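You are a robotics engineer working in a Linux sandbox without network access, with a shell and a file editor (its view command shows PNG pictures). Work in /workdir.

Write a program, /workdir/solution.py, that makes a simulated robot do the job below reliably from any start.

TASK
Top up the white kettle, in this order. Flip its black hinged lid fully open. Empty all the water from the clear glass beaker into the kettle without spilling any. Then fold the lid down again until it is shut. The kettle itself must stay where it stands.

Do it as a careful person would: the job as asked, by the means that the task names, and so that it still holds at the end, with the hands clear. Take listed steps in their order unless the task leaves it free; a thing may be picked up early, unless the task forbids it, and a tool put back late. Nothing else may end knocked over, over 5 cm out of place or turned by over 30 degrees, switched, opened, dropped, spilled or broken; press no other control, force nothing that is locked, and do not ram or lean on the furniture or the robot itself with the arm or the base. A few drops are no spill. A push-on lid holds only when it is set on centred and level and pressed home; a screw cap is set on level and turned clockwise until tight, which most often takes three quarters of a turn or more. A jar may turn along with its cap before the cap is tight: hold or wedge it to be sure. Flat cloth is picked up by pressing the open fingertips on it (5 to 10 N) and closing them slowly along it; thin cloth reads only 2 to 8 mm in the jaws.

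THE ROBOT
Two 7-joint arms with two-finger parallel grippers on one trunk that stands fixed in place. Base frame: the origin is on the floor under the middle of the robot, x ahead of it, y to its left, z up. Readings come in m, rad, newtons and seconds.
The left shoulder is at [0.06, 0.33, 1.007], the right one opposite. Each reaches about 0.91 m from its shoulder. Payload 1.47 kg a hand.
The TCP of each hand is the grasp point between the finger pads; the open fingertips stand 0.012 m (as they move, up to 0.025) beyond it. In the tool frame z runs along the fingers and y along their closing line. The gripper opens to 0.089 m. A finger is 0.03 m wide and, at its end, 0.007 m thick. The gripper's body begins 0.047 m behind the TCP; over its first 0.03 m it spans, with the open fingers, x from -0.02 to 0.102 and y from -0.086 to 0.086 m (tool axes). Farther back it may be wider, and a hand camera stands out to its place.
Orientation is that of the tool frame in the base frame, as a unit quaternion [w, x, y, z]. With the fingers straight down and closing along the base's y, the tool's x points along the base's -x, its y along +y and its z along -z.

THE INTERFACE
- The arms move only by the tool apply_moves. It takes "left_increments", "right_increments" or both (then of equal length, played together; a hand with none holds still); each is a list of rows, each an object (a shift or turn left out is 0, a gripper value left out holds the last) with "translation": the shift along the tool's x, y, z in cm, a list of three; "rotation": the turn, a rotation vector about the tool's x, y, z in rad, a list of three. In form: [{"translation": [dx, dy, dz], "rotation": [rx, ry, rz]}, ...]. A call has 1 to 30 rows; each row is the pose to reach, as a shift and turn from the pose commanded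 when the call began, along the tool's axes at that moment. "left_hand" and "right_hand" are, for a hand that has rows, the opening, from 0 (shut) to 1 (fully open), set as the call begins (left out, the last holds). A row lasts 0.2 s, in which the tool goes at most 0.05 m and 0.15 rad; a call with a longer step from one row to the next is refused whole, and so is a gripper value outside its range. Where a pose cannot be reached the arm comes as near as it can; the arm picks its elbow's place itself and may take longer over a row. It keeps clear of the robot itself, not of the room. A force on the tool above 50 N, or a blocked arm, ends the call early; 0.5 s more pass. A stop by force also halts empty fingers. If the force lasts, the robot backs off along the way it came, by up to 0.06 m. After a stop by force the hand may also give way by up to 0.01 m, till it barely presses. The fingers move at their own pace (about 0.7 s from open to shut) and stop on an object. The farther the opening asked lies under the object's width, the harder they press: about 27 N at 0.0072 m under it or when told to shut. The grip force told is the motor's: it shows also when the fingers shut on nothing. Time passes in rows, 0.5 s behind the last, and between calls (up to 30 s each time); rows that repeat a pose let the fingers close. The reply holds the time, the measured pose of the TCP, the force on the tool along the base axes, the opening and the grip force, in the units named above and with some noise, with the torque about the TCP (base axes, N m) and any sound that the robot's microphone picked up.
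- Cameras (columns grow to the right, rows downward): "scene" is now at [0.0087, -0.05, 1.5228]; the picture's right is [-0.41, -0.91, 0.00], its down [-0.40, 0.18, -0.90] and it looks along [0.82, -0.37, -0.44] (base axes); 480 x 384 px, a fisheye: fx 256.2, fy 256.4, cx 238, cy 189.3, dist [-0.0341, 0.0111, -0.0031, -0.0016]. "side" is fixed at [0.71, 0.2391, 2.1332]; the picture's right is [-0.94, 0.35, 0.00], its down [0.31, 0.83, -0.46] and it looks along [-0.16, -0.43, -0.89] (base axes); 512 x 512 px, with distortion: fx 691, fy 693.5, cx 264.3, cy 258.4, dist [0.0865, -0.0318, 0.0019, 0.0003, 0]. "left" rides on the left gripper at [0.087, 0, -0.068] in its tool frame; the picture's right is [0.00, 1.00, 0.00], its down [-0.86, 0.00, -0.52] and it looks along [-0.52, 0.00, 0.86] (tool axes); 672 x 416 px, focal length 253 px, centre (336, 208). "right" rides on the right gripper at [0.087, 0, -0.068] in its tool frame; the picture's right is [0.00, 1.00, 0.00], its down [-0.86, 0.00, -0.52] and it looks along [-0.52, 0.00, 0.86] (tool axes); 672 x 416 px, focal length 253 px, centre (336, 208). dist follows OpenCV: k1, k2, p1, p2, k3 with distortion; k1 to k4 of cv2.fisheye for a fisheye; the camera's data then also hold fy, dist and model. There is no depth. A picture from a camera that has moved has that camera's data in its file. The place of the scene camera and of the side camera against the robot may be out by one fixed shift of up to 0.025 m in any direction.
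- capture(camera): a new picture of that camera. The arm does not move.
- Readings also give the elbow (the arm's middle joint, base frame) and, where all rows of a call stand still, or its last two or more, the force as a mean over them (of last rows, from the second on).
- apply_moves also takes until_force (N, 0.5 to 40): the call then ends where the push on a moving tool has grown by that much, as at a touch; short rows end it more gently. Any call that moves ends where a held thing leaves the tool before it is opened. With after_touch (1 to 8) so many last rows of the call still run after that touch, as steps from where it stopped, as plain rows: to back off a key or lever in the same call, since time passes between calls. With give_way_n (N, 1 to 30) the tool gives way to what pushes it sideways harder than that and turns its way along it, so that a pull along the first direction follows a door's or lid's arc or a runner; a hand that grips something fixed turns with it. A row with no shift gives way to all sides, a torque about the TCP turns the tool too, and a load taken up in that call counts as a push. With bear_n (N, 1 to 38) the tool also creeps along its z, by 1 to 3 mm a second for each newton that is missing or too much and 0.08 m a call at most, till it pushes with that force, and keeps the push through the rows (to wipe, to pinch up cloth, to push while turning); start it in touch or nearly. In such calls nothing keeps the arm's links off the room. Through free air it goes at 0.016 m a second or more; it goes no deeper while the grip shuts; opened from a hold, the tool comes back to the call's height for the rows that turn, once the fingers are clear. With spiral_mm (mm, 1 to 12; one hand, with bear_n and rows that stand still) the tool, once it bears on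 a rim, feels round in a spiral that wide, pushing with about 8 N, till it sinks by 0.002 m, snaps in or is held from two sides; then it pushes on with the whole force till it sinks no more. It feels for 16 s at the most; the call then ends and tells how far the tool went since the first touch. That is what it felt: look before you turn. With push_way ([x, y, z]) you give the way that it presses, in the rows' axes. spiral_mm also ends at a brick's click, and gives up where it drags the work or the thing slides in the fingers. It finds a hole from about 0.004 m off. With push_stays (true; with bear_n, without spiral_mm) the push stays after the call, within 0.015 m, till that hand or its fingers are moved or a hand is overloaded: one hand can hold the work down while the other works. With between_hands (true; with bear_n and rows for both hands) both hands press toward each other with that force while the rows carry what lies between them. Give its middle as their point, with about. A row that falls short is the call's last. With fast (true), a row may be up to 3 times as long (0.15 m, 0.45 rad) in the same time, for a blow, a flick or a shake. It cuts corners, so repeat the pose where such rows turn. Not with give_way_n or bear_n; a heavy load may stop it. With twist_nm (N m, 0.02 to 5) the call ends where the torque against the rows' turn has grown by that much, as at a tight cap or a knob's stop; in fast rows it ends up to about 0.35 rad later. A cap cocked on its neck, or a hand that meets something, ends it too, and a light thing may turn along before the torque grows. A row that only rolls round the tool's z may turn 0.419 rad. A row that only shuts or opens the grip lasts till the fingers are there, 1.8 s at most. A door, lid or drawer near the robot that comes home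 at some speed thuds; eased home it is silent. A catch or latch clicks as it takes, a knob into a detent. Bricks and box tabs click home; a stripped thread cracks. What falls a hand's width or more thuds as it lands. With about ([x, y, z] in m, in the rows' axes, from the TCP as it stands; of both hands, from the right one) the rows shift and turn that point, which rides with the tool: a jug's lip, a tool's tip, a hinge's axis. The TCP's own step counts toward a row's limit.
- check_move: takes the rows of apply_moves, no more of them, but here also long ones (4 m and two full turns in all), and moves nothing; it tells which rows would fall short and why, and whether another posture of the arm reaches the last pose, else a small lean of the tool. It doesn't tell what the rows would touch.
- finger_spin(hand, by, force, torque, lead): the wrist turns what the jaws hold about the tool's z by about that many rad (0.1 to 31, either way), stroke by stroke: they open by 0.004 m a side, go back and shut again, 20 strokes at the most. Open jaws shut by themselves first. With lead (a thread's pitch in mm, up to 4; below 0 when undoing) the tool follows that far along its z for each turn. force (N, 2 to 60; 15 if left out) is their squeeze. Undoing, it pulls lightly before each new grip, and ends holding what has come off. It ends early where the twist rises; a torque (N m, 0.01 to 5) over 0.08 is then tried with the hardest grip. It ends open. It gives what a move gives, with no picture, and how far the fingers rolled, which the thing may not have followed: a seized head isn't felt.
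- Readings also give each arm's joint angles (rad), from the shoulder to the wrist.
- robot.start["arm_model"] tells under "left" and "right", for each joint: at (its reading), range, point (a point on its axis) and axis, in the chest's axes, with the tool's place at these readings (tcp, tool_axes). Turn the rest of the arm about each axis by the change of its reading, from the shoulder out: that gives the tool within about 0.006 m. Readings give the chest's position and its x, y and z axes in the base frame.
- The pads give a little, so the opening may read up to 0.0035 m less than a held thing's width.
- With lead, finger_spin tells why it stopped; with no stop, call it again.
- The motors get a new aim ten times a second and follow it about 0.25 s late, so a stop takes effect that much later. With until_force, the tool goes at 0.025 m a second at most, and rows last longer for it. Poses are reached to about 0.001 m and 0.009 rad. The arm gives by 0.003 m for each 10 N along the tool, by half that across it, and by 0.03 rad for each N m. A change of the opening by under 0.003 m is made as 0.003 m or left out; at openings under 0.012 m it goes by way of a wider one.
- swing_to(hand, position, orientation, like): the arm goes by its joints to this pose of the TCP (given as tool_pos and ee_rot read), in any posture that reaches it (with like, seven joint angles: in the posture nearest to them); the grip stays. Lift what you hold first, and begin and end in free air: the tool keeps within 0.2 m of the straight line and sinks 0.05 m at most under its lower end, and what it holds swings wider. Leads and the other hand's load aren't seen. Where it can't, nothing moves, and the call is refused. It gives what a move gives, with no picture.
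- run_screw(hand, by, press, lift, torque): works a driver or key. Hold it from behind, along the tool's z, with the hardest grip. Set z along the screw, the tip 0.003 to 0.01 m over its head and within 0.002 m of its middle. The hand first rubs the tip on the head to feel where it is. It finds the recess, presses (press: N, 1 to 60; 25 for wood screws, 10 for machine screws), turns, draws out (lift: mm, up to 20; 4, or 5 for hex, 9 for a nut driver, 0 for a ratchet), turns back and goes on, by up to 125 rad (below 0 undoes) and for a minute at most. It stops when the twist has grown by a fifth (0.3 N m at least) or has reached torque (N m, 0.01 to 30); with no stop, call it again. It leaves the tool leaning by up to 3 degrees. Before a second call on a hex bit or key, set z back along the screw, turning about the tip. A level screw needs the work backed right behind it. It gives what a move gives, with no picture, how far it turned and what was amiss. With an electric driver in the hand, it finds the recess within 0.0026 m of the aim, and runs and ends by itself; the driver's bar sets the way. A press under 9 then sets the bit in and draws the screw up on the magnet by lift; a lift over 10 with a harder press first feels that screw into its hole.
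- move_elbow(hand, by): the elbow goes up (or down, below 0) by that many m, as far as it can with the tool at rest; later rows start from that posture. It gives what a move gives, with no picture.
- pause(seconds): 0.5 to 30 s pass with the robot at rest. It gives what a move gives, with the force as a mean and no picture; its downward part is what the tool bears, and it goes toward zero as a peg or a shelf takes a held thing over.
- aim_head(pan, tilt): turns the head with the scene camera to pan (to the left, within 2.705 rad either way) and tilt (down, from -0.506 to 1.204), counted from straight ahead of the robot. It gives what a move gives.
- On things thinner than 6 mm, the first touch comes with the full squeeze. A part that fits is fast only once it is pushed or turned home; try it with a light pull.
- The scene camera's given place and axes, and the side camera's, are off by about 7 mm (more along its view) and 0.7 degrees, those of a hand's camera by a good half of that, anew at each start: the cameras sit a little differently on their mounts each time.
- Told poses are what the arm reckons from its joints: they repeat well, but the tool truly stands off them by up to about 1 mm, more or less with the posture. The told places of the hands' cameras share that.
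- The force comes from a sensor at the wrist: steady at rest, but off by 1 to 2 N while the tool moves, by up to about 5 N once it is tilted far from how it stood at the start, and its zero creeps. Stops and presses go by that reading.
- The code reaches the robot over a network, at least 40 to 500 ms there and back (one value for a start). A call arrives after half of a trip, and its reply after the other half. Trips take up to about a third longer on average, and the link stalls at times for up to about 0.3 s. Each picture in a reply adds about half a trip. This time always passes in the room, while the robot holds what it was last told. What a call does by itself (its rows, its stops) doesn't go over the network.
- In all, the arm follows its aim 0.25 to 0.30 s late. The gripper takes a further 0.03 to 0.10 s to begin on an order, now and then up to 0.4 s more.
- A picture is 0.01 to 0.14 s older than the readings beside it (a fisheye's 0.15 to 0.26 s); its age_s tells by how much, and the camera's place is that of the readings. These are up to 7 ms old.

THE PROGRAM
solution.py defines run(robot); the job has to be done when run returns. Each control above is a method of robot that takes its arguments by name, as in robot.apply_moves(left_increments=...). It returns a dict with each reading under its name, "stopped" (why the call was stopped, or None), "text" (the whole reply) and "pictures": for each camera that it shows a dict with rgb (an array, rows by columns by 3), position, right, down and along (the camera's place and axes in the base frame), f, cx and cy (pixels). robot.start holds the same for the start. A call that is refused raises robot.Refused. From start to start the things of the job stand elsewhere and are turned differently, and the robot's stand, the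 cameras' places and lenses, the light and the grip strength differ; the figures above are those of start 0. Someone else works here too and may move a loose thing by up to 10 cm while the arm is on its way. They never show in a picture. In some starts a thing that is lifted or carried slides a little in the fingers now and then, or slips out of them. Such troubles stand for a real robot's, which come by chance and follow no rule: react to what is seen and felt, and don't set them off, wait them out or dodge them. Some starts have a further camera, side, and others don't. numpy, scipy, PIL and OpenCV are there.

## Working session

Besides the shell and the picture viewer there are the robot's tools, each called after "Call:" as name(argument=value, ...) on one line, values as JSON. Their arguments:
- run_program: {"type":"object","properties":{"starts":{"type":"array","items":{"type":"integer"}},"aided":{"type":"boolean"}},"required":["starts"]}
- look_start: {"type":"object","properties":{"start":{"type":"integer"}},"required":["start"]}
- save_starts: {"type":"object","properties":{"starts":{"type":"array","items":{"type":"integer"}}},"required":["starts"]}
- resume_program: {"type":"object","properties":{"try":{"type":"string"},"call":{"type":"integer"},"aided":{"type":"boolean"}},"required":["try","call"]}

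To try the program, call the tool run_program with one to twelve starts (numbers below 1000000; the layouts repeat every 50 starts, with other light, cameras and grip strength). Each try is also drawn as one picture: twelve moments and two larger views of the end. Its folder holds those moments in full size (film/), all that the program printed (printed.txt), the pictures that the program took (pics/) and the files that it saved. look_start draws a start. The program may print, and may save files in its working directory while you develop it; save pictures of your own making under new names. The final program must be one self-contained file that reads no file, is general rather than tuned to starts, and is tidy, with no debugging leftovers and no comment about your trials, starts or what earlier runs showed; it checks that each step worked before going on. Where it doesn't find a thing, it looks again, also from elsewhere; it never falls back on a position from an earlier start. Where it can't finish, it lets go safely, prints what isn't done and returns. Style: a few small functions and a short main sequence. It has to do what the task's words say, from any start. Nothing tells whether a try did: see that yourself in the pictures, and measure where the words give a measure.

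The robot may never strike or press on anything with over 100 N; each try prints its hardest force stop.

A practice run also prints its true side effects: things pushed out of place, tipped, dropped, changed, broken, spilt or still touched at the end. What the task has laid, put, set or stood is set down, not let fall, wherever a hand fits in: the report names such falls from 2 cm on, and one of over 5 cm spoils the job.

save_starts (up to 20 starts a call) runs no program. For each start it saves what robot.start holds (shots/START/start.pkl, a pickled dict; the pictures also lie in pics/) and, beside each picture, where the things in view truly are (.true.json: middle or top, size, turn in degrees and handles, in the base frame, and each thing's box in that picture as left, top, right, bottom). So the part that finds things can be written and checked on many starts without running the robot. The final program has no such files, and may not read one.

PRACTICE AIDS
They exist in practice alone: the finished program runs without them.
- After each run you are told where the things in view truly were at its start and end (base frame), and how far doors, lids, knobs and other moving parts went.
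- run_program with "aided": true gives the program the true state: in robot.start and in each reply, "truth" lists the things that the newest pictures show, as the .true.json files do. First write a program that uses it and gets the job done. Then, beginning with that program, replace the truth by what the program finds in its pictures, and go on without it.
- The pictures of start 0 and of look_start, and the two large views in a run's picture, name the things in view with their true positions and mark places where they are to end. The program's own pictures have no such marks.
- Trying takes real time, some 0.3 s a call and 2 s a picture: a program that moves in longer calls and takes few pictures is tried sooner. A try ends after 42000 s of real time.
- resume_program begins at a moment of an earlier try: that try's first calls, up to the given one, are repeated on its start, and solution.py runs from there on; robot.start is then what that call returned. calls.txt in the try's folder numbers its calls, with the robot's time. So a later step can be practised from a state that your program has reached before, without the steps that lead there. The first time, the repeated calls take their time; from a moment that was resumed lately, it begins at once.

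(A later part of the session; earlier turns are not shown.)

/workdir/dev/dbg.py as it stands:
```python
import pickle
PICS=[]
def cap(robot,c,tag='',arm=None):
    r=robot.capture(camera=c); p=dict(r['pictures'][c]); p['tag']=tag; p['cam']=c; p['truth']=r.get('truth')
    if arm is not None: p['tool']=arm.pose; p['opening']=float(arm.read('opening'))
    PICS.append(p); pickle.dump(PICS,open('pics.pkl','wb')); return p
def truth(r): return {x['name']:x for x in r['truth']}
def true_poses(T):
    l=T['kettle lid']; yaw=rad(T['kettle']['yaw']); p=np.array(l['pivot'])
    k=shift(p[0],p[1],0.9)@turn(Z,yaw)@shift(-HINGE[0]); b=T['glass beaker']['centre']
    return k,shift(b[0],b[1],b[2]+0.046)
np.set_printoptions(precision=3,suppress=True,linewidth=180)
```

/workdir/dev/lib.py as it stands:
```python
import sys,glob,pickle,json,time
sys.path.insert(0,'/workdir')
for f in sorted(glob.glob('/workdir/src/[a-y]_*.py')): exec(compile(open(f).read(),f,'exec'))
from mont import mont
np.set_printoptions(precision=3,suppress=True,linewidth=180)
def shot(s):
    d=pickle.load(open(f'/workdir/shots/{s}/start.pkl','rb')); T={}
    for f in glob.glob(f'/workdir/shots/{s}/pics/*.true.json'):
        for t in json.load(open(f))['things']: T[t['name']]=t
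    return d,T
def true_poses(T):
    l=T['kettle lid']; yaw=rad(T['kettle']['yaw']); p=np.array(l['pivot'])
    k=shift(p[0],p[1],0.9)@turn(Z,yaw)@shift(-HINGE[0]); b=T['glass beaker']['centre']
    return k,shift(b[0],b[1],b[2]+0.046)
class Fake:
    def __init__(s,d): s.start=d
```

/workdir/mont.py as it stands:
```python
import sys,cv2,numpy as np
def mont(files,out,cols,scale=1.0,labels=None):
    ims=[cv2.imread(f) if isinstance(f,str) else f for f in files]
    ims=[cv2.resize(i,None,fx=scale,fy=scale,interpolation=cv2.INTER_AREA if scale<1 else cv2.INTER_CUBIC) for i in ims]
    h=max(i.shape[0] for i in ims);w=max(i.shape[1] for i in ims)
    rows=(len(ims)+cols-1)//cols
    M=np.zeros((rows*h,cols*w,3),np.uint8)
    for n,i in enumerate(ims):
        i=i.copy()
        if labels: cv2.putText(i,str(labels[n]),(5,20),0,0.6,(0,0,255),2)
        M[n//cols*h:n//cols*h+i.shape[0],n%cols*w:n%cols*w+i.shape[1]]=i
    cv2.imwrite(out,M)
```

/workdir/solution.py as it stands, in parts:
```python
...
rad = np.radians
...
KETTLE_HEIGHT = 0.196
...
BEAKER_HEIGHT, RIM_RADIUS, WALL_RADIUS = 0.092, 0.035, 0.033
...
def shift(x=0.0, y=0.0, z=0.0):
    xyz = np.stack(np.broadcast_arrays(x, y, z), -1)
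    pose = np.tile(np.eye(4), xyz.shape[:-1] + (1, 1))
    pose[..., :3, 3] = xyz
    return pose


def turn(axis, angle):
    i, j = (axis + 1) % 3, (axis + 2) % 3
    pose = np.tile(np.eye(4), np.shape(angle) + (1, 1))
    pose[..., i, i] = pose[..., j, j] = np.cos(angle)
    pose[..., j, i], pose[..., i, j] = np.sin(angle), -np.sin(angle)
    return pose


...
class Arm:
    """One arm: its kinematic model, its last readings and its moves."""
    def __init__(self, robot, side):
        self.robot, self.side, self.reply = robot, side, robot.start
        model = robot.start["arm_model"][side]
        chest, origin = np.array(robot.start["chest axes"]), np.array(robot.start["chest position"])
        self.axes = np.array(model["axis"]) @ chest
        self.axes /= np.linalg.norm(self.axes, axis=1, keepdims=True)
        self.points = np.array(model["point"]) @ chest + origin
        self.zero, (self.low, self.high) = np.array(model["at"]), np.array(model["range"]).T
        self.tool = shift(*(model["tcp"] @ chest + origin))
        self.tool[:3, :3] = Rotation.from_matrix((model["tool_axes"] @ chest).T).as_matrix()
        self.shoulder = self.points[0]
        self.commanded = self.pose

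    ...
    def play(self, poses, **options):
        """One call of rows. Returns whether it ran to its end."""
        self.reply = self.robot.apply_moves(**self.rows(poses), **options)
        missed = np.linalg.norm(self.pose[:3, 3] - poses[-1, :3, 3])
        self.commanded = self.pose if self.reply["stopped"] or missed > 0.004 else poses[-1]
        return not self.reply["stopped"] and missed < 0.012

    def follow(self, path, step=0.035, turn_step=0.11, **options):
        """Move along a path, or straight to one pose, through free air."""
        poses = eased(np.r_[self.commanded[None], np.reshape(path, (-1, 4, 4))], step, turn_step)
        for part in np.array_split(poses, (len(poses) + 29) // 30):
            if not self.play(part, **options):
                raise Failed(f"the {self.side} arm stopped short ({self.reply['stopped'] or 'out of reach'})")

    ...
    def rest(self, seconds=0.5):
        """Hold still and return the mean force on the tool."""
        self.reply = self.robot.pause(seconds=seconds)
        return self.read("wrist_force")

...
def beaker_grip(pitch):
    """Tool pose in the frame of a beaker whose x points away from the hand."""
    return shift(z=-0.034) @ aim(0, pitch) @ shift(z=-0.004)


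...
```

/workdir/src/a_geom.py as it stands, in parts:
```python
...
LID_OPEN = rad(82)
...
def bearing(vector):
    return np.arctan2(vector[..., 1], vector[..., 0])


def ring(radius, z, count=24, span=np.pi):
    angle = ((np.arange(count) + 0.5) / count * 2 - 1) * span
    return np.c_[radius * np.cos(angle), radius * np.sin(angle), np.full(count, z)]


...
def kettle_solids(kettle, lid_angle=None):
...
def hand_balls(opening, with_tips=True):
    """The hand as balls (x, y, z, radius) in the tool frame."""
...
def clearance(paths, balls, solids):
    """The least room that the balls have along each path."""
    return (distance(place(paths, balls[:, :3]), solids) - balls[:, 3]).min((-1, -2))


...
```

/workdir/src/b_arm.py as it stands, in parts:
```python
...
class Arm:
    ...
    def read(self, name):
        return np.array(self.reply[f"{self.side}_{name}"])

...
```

```bash
cd /workdir; head -9 runs/008_start39/printed.txt; python3 -c "
from mont import *
import pickle
P=pickle.load(open('runs/008_start39/pics.pkl','rb'))
P=[p for p in P if p['tag'] not in('t30','t40','t105','t85')]
mont([p['rgb'][:,100:572,::-1] for p in P],'v/a.png',4,1,[p['tag'] for p in P])
for p in P:
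    b=[t for t in p['truth'] if t['name']=='glass beaker'][0]; print(p['tag'],b['centre'],b['tilt'],b['yaw'],((b['centre']-p['tool'][:3,3])@p['tool'][:3,:3]).round(4))
"; cat runs/008_start39/calls.txt | sed -n 20,45p | tr '\n' ';'
```

```text
1.2358366996204178 [300.  50.  35.]
0.0238 [-0.2 -0.2  0.2]
[-0.5  1.  -3.1] [ 0.45   0.213  0.255  1.531 -0.227  0.766  0.536]
[-2.1  1.6 -2. ] [0.202 0.298 0.33  1.347 0.422 0.937 0.314]
[-2.1  0.8 -0.1] [-0.016  0.471  0.394  1.216  0.873  1.129  0.353]
empty [ 0.3  0.1 -0.9]
0.069 [ 0.1  0.1 -0.9]
2.6925931081244845 [125.1  40. ]
full [ 0.4 -0.5 -2.9] [0.16 0.04 0.05]
near [0.564, -0.269, 0.946] 0 180.0 [-0.0285  0.0006  0.1021]
at [0.564, -0.269, 0.946] 0 180.0 [-0.0109  0.0003  0.0089]
gripped [0.565, -0.269, 0.946] 0 180.0 [-0.0108  0.0011  0.0094]
over [0.627, -0.12, 1.16] 0 -147.0 [-0.0111  0.0002  0.0087]
t50 [0.641, -0.138, 1.161] 50 -147.0 [-0.011   0.0009  0.0096]
t60 [0.642, -0.137, 1.154] 57 -144.0 [-0.0111  0.001   0.0113]
t70 [0.64, -0.136, 1.152] 67 -143.0 [-0.0119  0.001   0.0107]
t80 [0.638, -0.133, 1.149] 77 -143.0 [-0.0109  0.0002  0.0117]
t90 [0.635, -0.128, 1.148] 87 -143.0 [-0.0112  0.0005  0.0117]
t95 [0.634, -0.125, 1.15] 89 -141.0 [-0.0098  0.0002  0.0133]
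t100 [0.633, -0.122, 1.154] 95 -140.0 [-0.01    0.0005  0.0136]
t115 [0.626, -0.113, 1.162] 110 -140.0 [-0.0093 -0.0002  0.0137]
after [0.627, -0.116, 1.161] 7 -147.0 [-0.0086  0.0003  0.0118]
20 51.1 s capture;21 54.1 s pause;22 55.7 s apply_moves;23 57.1 s pause;24 57.5 s capture;25 62.4 s apply_moves;26 65.2 s pause;27 65.6 s capture;28 70.8 s apply_moves;29 71.2 s capture;30 75.3 s pause;31 77.8 s apply_moves;32 78.2 s capture;33 82.3 s pause;34 84.8 s apply_moves;35 85.2 s capture;36 89.2 s pause;37 91.8 s apply_moves;38 92.2 s capture;39 96.3 s pause;40 98.9 s apply_moves;41 99.3 s capture;42 103.4 s pause;43 105.9 s apply_moves;44 106.3 s capture;45 110.5 s pause;
```

View /workdir/v/a.png

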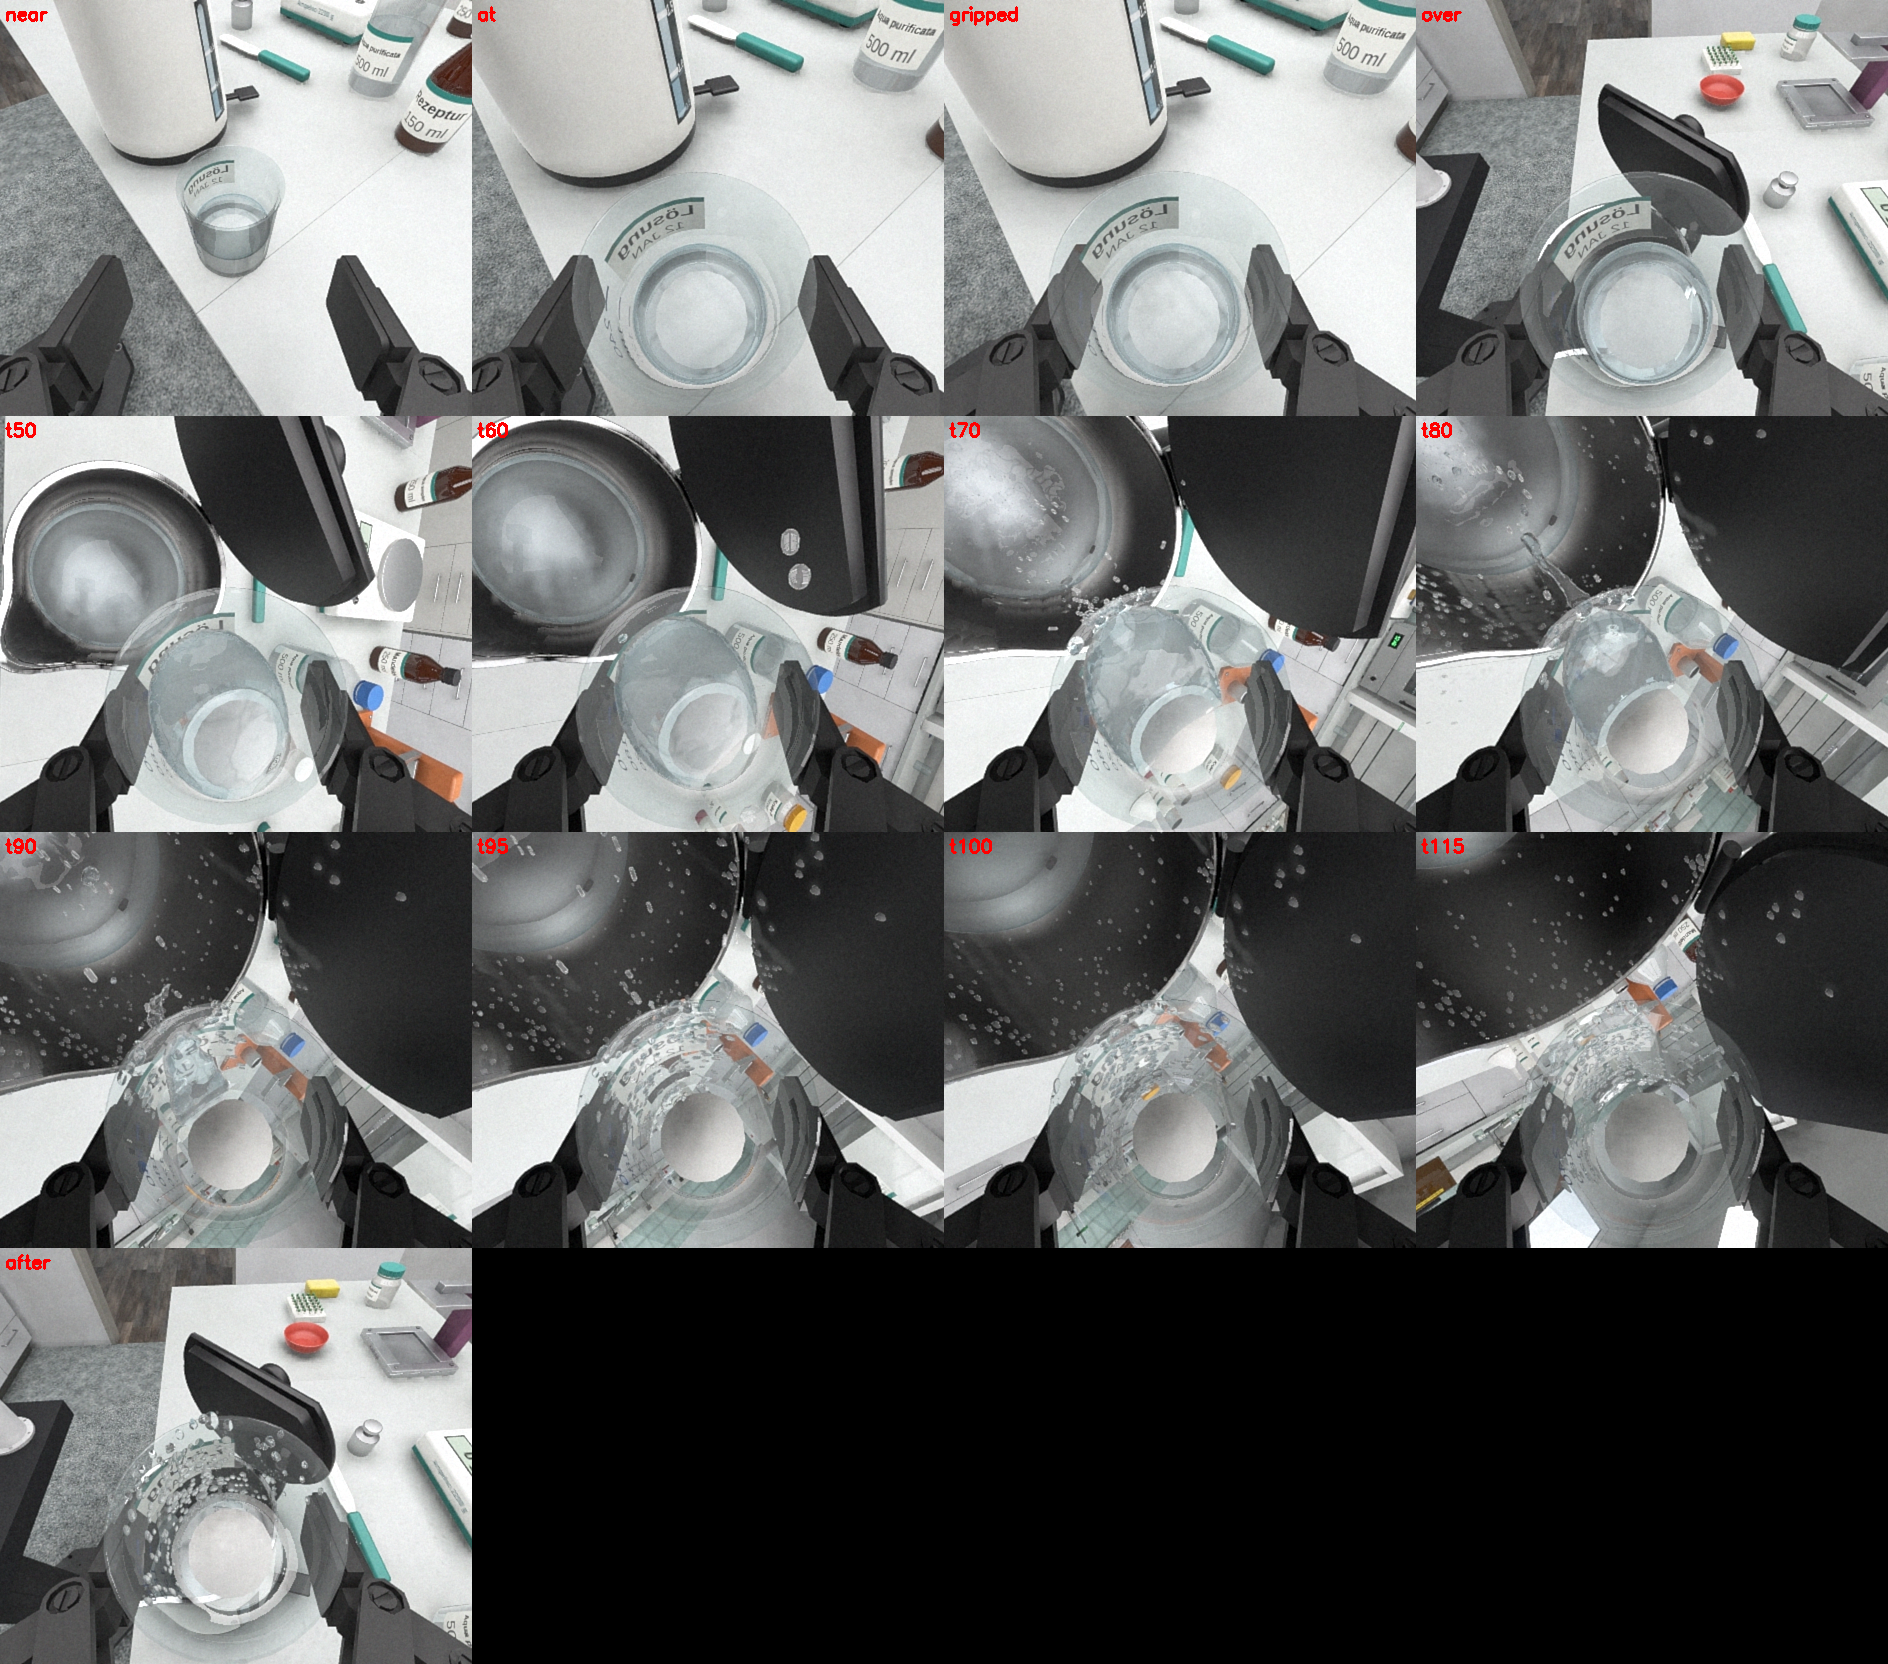

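View /workdir/runs/008_start39/film.png

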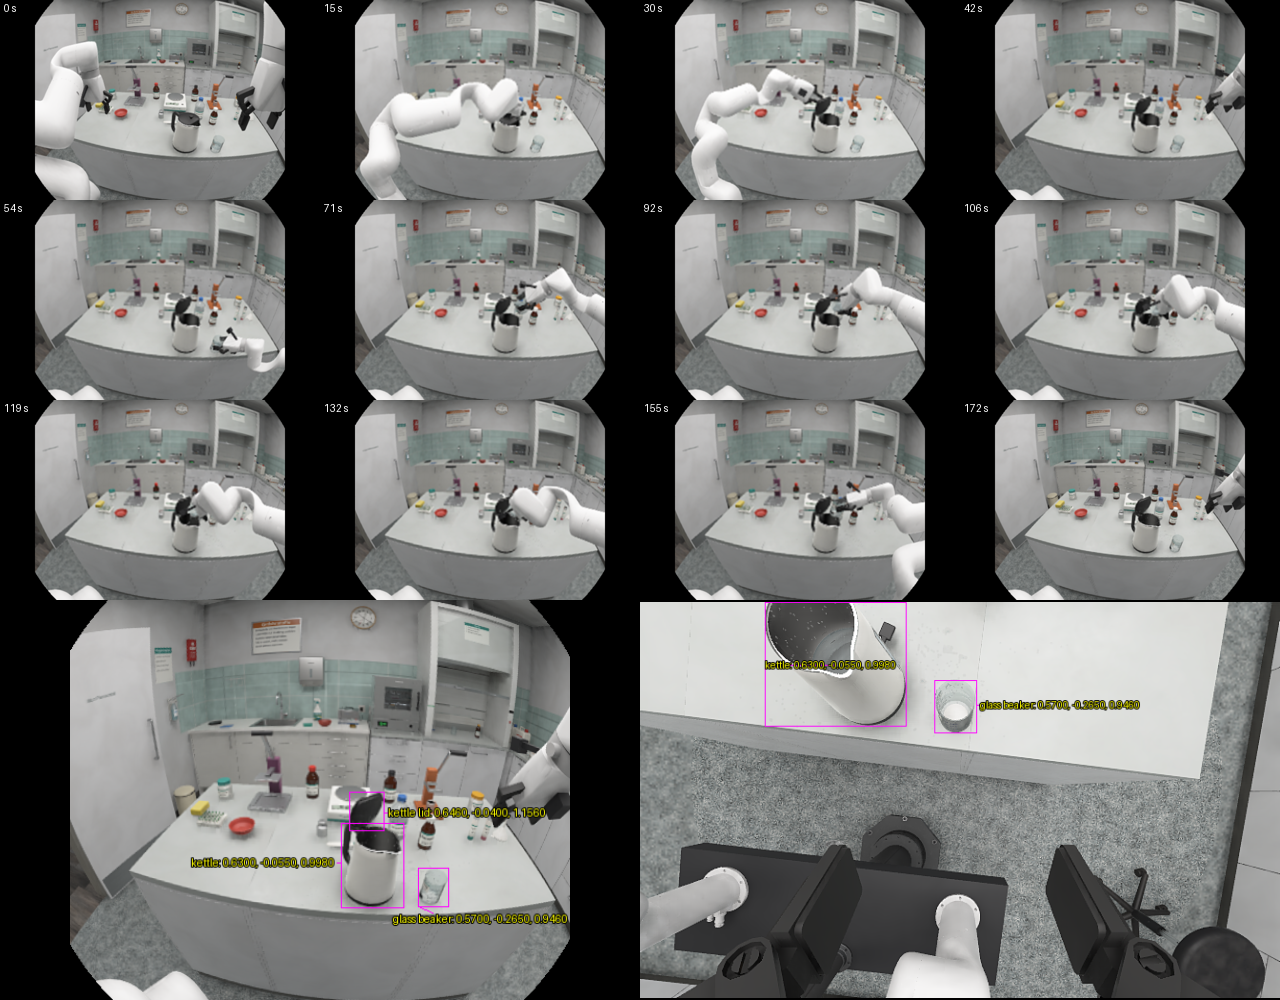

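```bash
cd /workdir; ls runs/008_start39/film
```

```text
00_0s.png
01_15s.png
02_30s.png
03_42s.png
04_54s.png
05_71s.png
06_92s.png
07_106s.png
08_119s.png
09_132s.png
10_155s.png
11_172s.png
```

```bash
cd /workdir; python3 -c "
from mont import *
import pickle
P={p['tag']:p for p in pickle.load(open('runs/008_start39/pics.pkl','rb'))}
ims=[P[t]['rgb'][20:320,60:460,::-1] for t in('t70','t80','t85')]
f=cv2.imread('runs/008_start39/film.png')[600:760,740:1040].astype(float); f=np.clip((f-150)*2.6,0,255).astype(np.uint8)
ims.append(cv2.resize(f,(400,213),interpolation=cv2.INTER_CUBIC))
mont(ims,'v/a.png',2,2)
"
```

```text
(no output)
```

View /workdir/v/a.png

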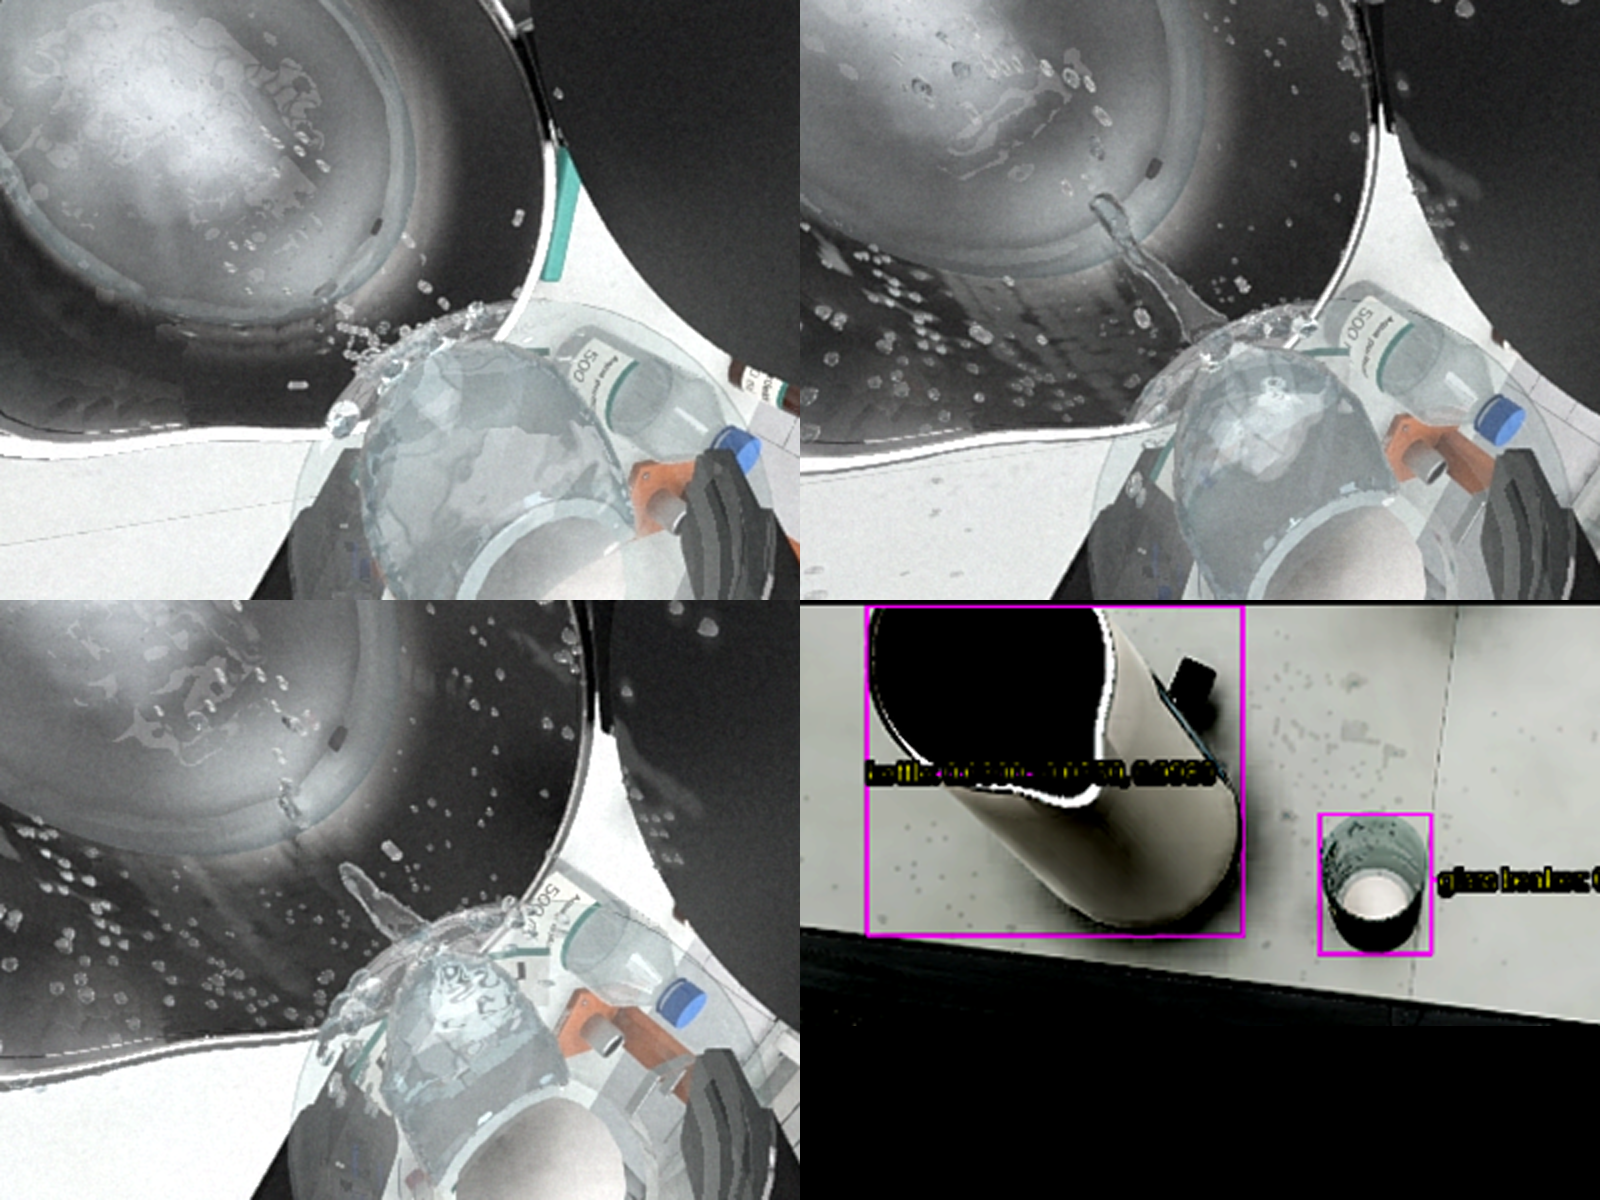

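```bash
cd /workdir; python3 - <<'E'
import pickle
d=pickle.load(open('shots/39/start.pkl','rb'))
open('dev/model39.py','w').write('MODEL='+repr(d['arm_model'])+'\n')
E
cat > dev/e4.py <<'E'
def pourpose(K,heading,lip,tilt,along,gap,side=0):
    back=0.056+along
    over=np.minimum(back/np.tan(max(tilt,0.05)),BEAKER_HEIGHT*np.cos(tilt))
    return shift(K[0,3],K[1,3],0.9+KETTLE_HEIGHT+gap+max(over,0))@turn(Z,heading)@shift(along,side)@turn(Y,tilt)@shift(-RIM_RADIUS)@turn(Z,-lip)
def run(robot):
    print(list(robot.start)); robot.start.setdefault('arm_model',MODEL)
    K=shift(0.6087,-0.0739,0.9)@turn(Z,rad(42)); a=Arm(robot,'right'); grip=beaker_grip(rad(25))
    P=lambda t: pourpose(K,rad(125),rad(40),t,ALONG,GAP)@grip
    a.follow([P(x) for x in np.linspace(0,rad(T0),8)],0.01,0.06); print(a.rest())
    n=int((T1-T0)/RATE/0.2)
    ts=np.linspace(rad(T0),rad(T1),n+1)[1:]
    for part in np.array_split(ts,(n+29)//30): a.play(np.array([P(x) for x in part]))
    print(a.rest(3))
    a.follow([P(x) for x in np.linspace(rad(T1),0,12)]); print('after',a.rest(2)); p=cap(robot,'right','after',a); print(truth(p)['glass beaker'])
E
cat > mk.sh <<'E'
#!/bin/bash
cd /workdir; (cat src/a_*.py src/b_*.py src/c_*.py dev/dbg.py dev/model39.py; echo "$2"; cat dev/$1.py) > solution.py; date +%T
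E
chmod +x mk.sh; ./mk.sh e4 "ALONG,GAP,T0,T1,RATE=-0.005,0.008,45,115,30"
```

```text
07:12:38
```

Call:
resume_program(try="runs/008_start39", call=26, aided=true)

```text
start 39: the program ran to its end; ended at 87 s after 7 calls; force stops 0; side effects: solution beaker is still touched; picture: runs/009_start39/film.png
truly, at the start (base frame, m): kettle lid middle [0.608, -0.073, 1.099], turned to -0.0 degrees (shut 0.0, open 82.0); glass beaker middle [0.564, -0.269, 0.946], turned 180.0 degrees; kettle middle [0.629, -0.055, 0.998], turned 42.0 degrees
truly, at the end (base frame, m): kettle lid middle [0.646, -0.04, 1.156], turned to 82.0 degrees (shut 0.0, open 82.0); glass beaker middle [0.633, -0.104, 1.151], turned -147.0 degrees; kettle middle [0.63, -0.055, 0.998], turned 42.0 degrees; kettle switch middle [0.712, -0.11, 0.922], turned to 0.0 degrees (shut 0.0, open 14.0); lid middle [0.9, -0.19, 1.073], turned -90.0 degrees; lid middle [0.84, -0.3, 1.028], turned -90.0 degrees; ointment spatula middle [0.82, -0.02, 0.908], turned 95.0 degrees; purified water bottle middle [0.9, -0.19, 0.989], turned -90.0 degrees; brown medicine bottle middle [0.84, -0.3, 0.966], turned -90.0 degrees; test weight middle [0.88, 0.105, 0.932], turned 90.0 degrees; compounding scale tare key middle [1.01, -0.062, 0.955], slid to -0.0 (shut 0.0, open 0.002)
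truly, parts that move: kettle lid turns from 0 (shut) to 82 (open) degrees: -0 at the start, -0 to 82 on the way, 82 at the end; kettle switch turns from 0 (shut) to 14 (open) degrees: -0 at the start, -0 to -0 on the way, 0 at the end; compounding scale tare key slides from 0 (shut) to 2 (open) mm: -0 at the start, -0 to -0 on the way, -0 at the end
['stopped', 'text', 'time_s', 'left_tool_pos', 'left_ee_rot', 'left_wrist_force', 'left_mean force', 'left_wrist_torque', 'left_opening', 'left_finger_force', 'left_joint angles', 'left_elbow', 'right_tool_pos', 'right_ee_rot', 'right_wrist_force', 'right_mean force', 'right_wrist_torque', 'right_opening', 'right_finger_force', 'right_joint angles', 'right_elbow', 'chest position', 'chest axes', 'head pan, tilt', 'truth', 'pictures', 'arm_model']
[ 0.3 -0.1 -2.6]
[ 0.   0.1 -1.1]
after [ 0.6 -0.2 -1.3]
{'name': 'glass beaker', 'centre': [0.633, -0.104, 1.151], 'size': [0.072, 0.07, 0.092], 'yaw': -147.0, 'tilt': 7, 'foot_top_z': [1.099, 1.202]}
```

```bash
cd /workdir; sed -i "s/print(list(robot.start)); //; s/a.rest(3))/a.rest(2),a.read('mean force'))/; s/print('after',a.rest(2))/print('after',a.rest(1),a.read('mean force'))/" dev/e4.py; sed -i 's/gap+max(over,0))/max(gap,0.008+max(over,0)))/' dev/e4.py; ./mk.sh e4 "ALONG,GAP,T0,T1,RATE=-0.015,0.09,45,110,30"
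```

```text
07:20:25
```

Call:
resume_program(try="runs/008_start39", call=26, aided=true)

```text
start 39: the program ran to its end; ended at 85 s after 7 calls; force stops 0; side effects: solution beaker is still touched; picture: runs/010_start39/film.png
truly, at the start (base frame, m): kettle lid middle [0.608, -0.073, 1.099], turned to -0.0 degrees (shut 0.0, open 82.0); glass beaker middle [0.564, -0.269, 0.946], turned 180.0 degrees; kettle middle [0.629, -0.055, 0.998], turned 42.0 degrees
truly, at the end (base frame, m): kettle lid middle [0.646, -0.04, 1.156], turned to 82.0 degrees (shut 0.0, open 82.0); glass beaker middle [0.638, -0.115, 1.15], turned -147.0 degrees; kettle middle [0.63, -0.055, 0.998], turned 42.0 degrees; kettle switch middle [0.712, -0.11, 0.922], turned to 0.0 degrees (shut 0.0, open 14.0); lid middle [0.9, -0.19, 1.073], turned -90.0 degrees; lid middle [0.84, -0.3, 1.028], turned -90.0 degrees; ointment spatula middle [0.82, -0.02, 0.908], turned 95.0 degrees; purified water bottle middle [0.9, -0.19, 0.989], turned -90.0 degrees; brown medicine bottle middle [0.84, -0.3, 0.966], turned -90.0 degrees; test weight middle [0.88, 0.105, 0.932], turned 90.0 degrees; compounding scale tare key middle [1.01, -0.062, 0.955], slid to -0.0 (shut 0.0, open 0.002)
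truly, parts that move: kettle lid turns from 0 (shut) to 82 (open) degrees: -0 at the start, -0 to 82 on the way, 82 at the end; kettle switch turns from 0 (shut) to 14 (open) degrees: 0 at the start, 0 to 0 on the way, 0 at the end; compounding scale tare key slides from 0 (shut) to 2 (open) mm: -0 at the start, -0 to -0 on the way, -0 at the end
[ 0.2 -0.2 -2.8]
[ 0.   0.  -1.2] [ 0.    0.04 -1.2 ]
after [ 0.6 -0.4 -1.7] [ 0.47 -0.3  -1.66]
{'name': 'glass beaker', 'centre': [0.638, -0.115, 1.15], 'size': [0.072, 0.07, 0.092], 'yaw': -147.0, 'tilt': 1, 'foot_top_z': [1.103, 1.197]}
```

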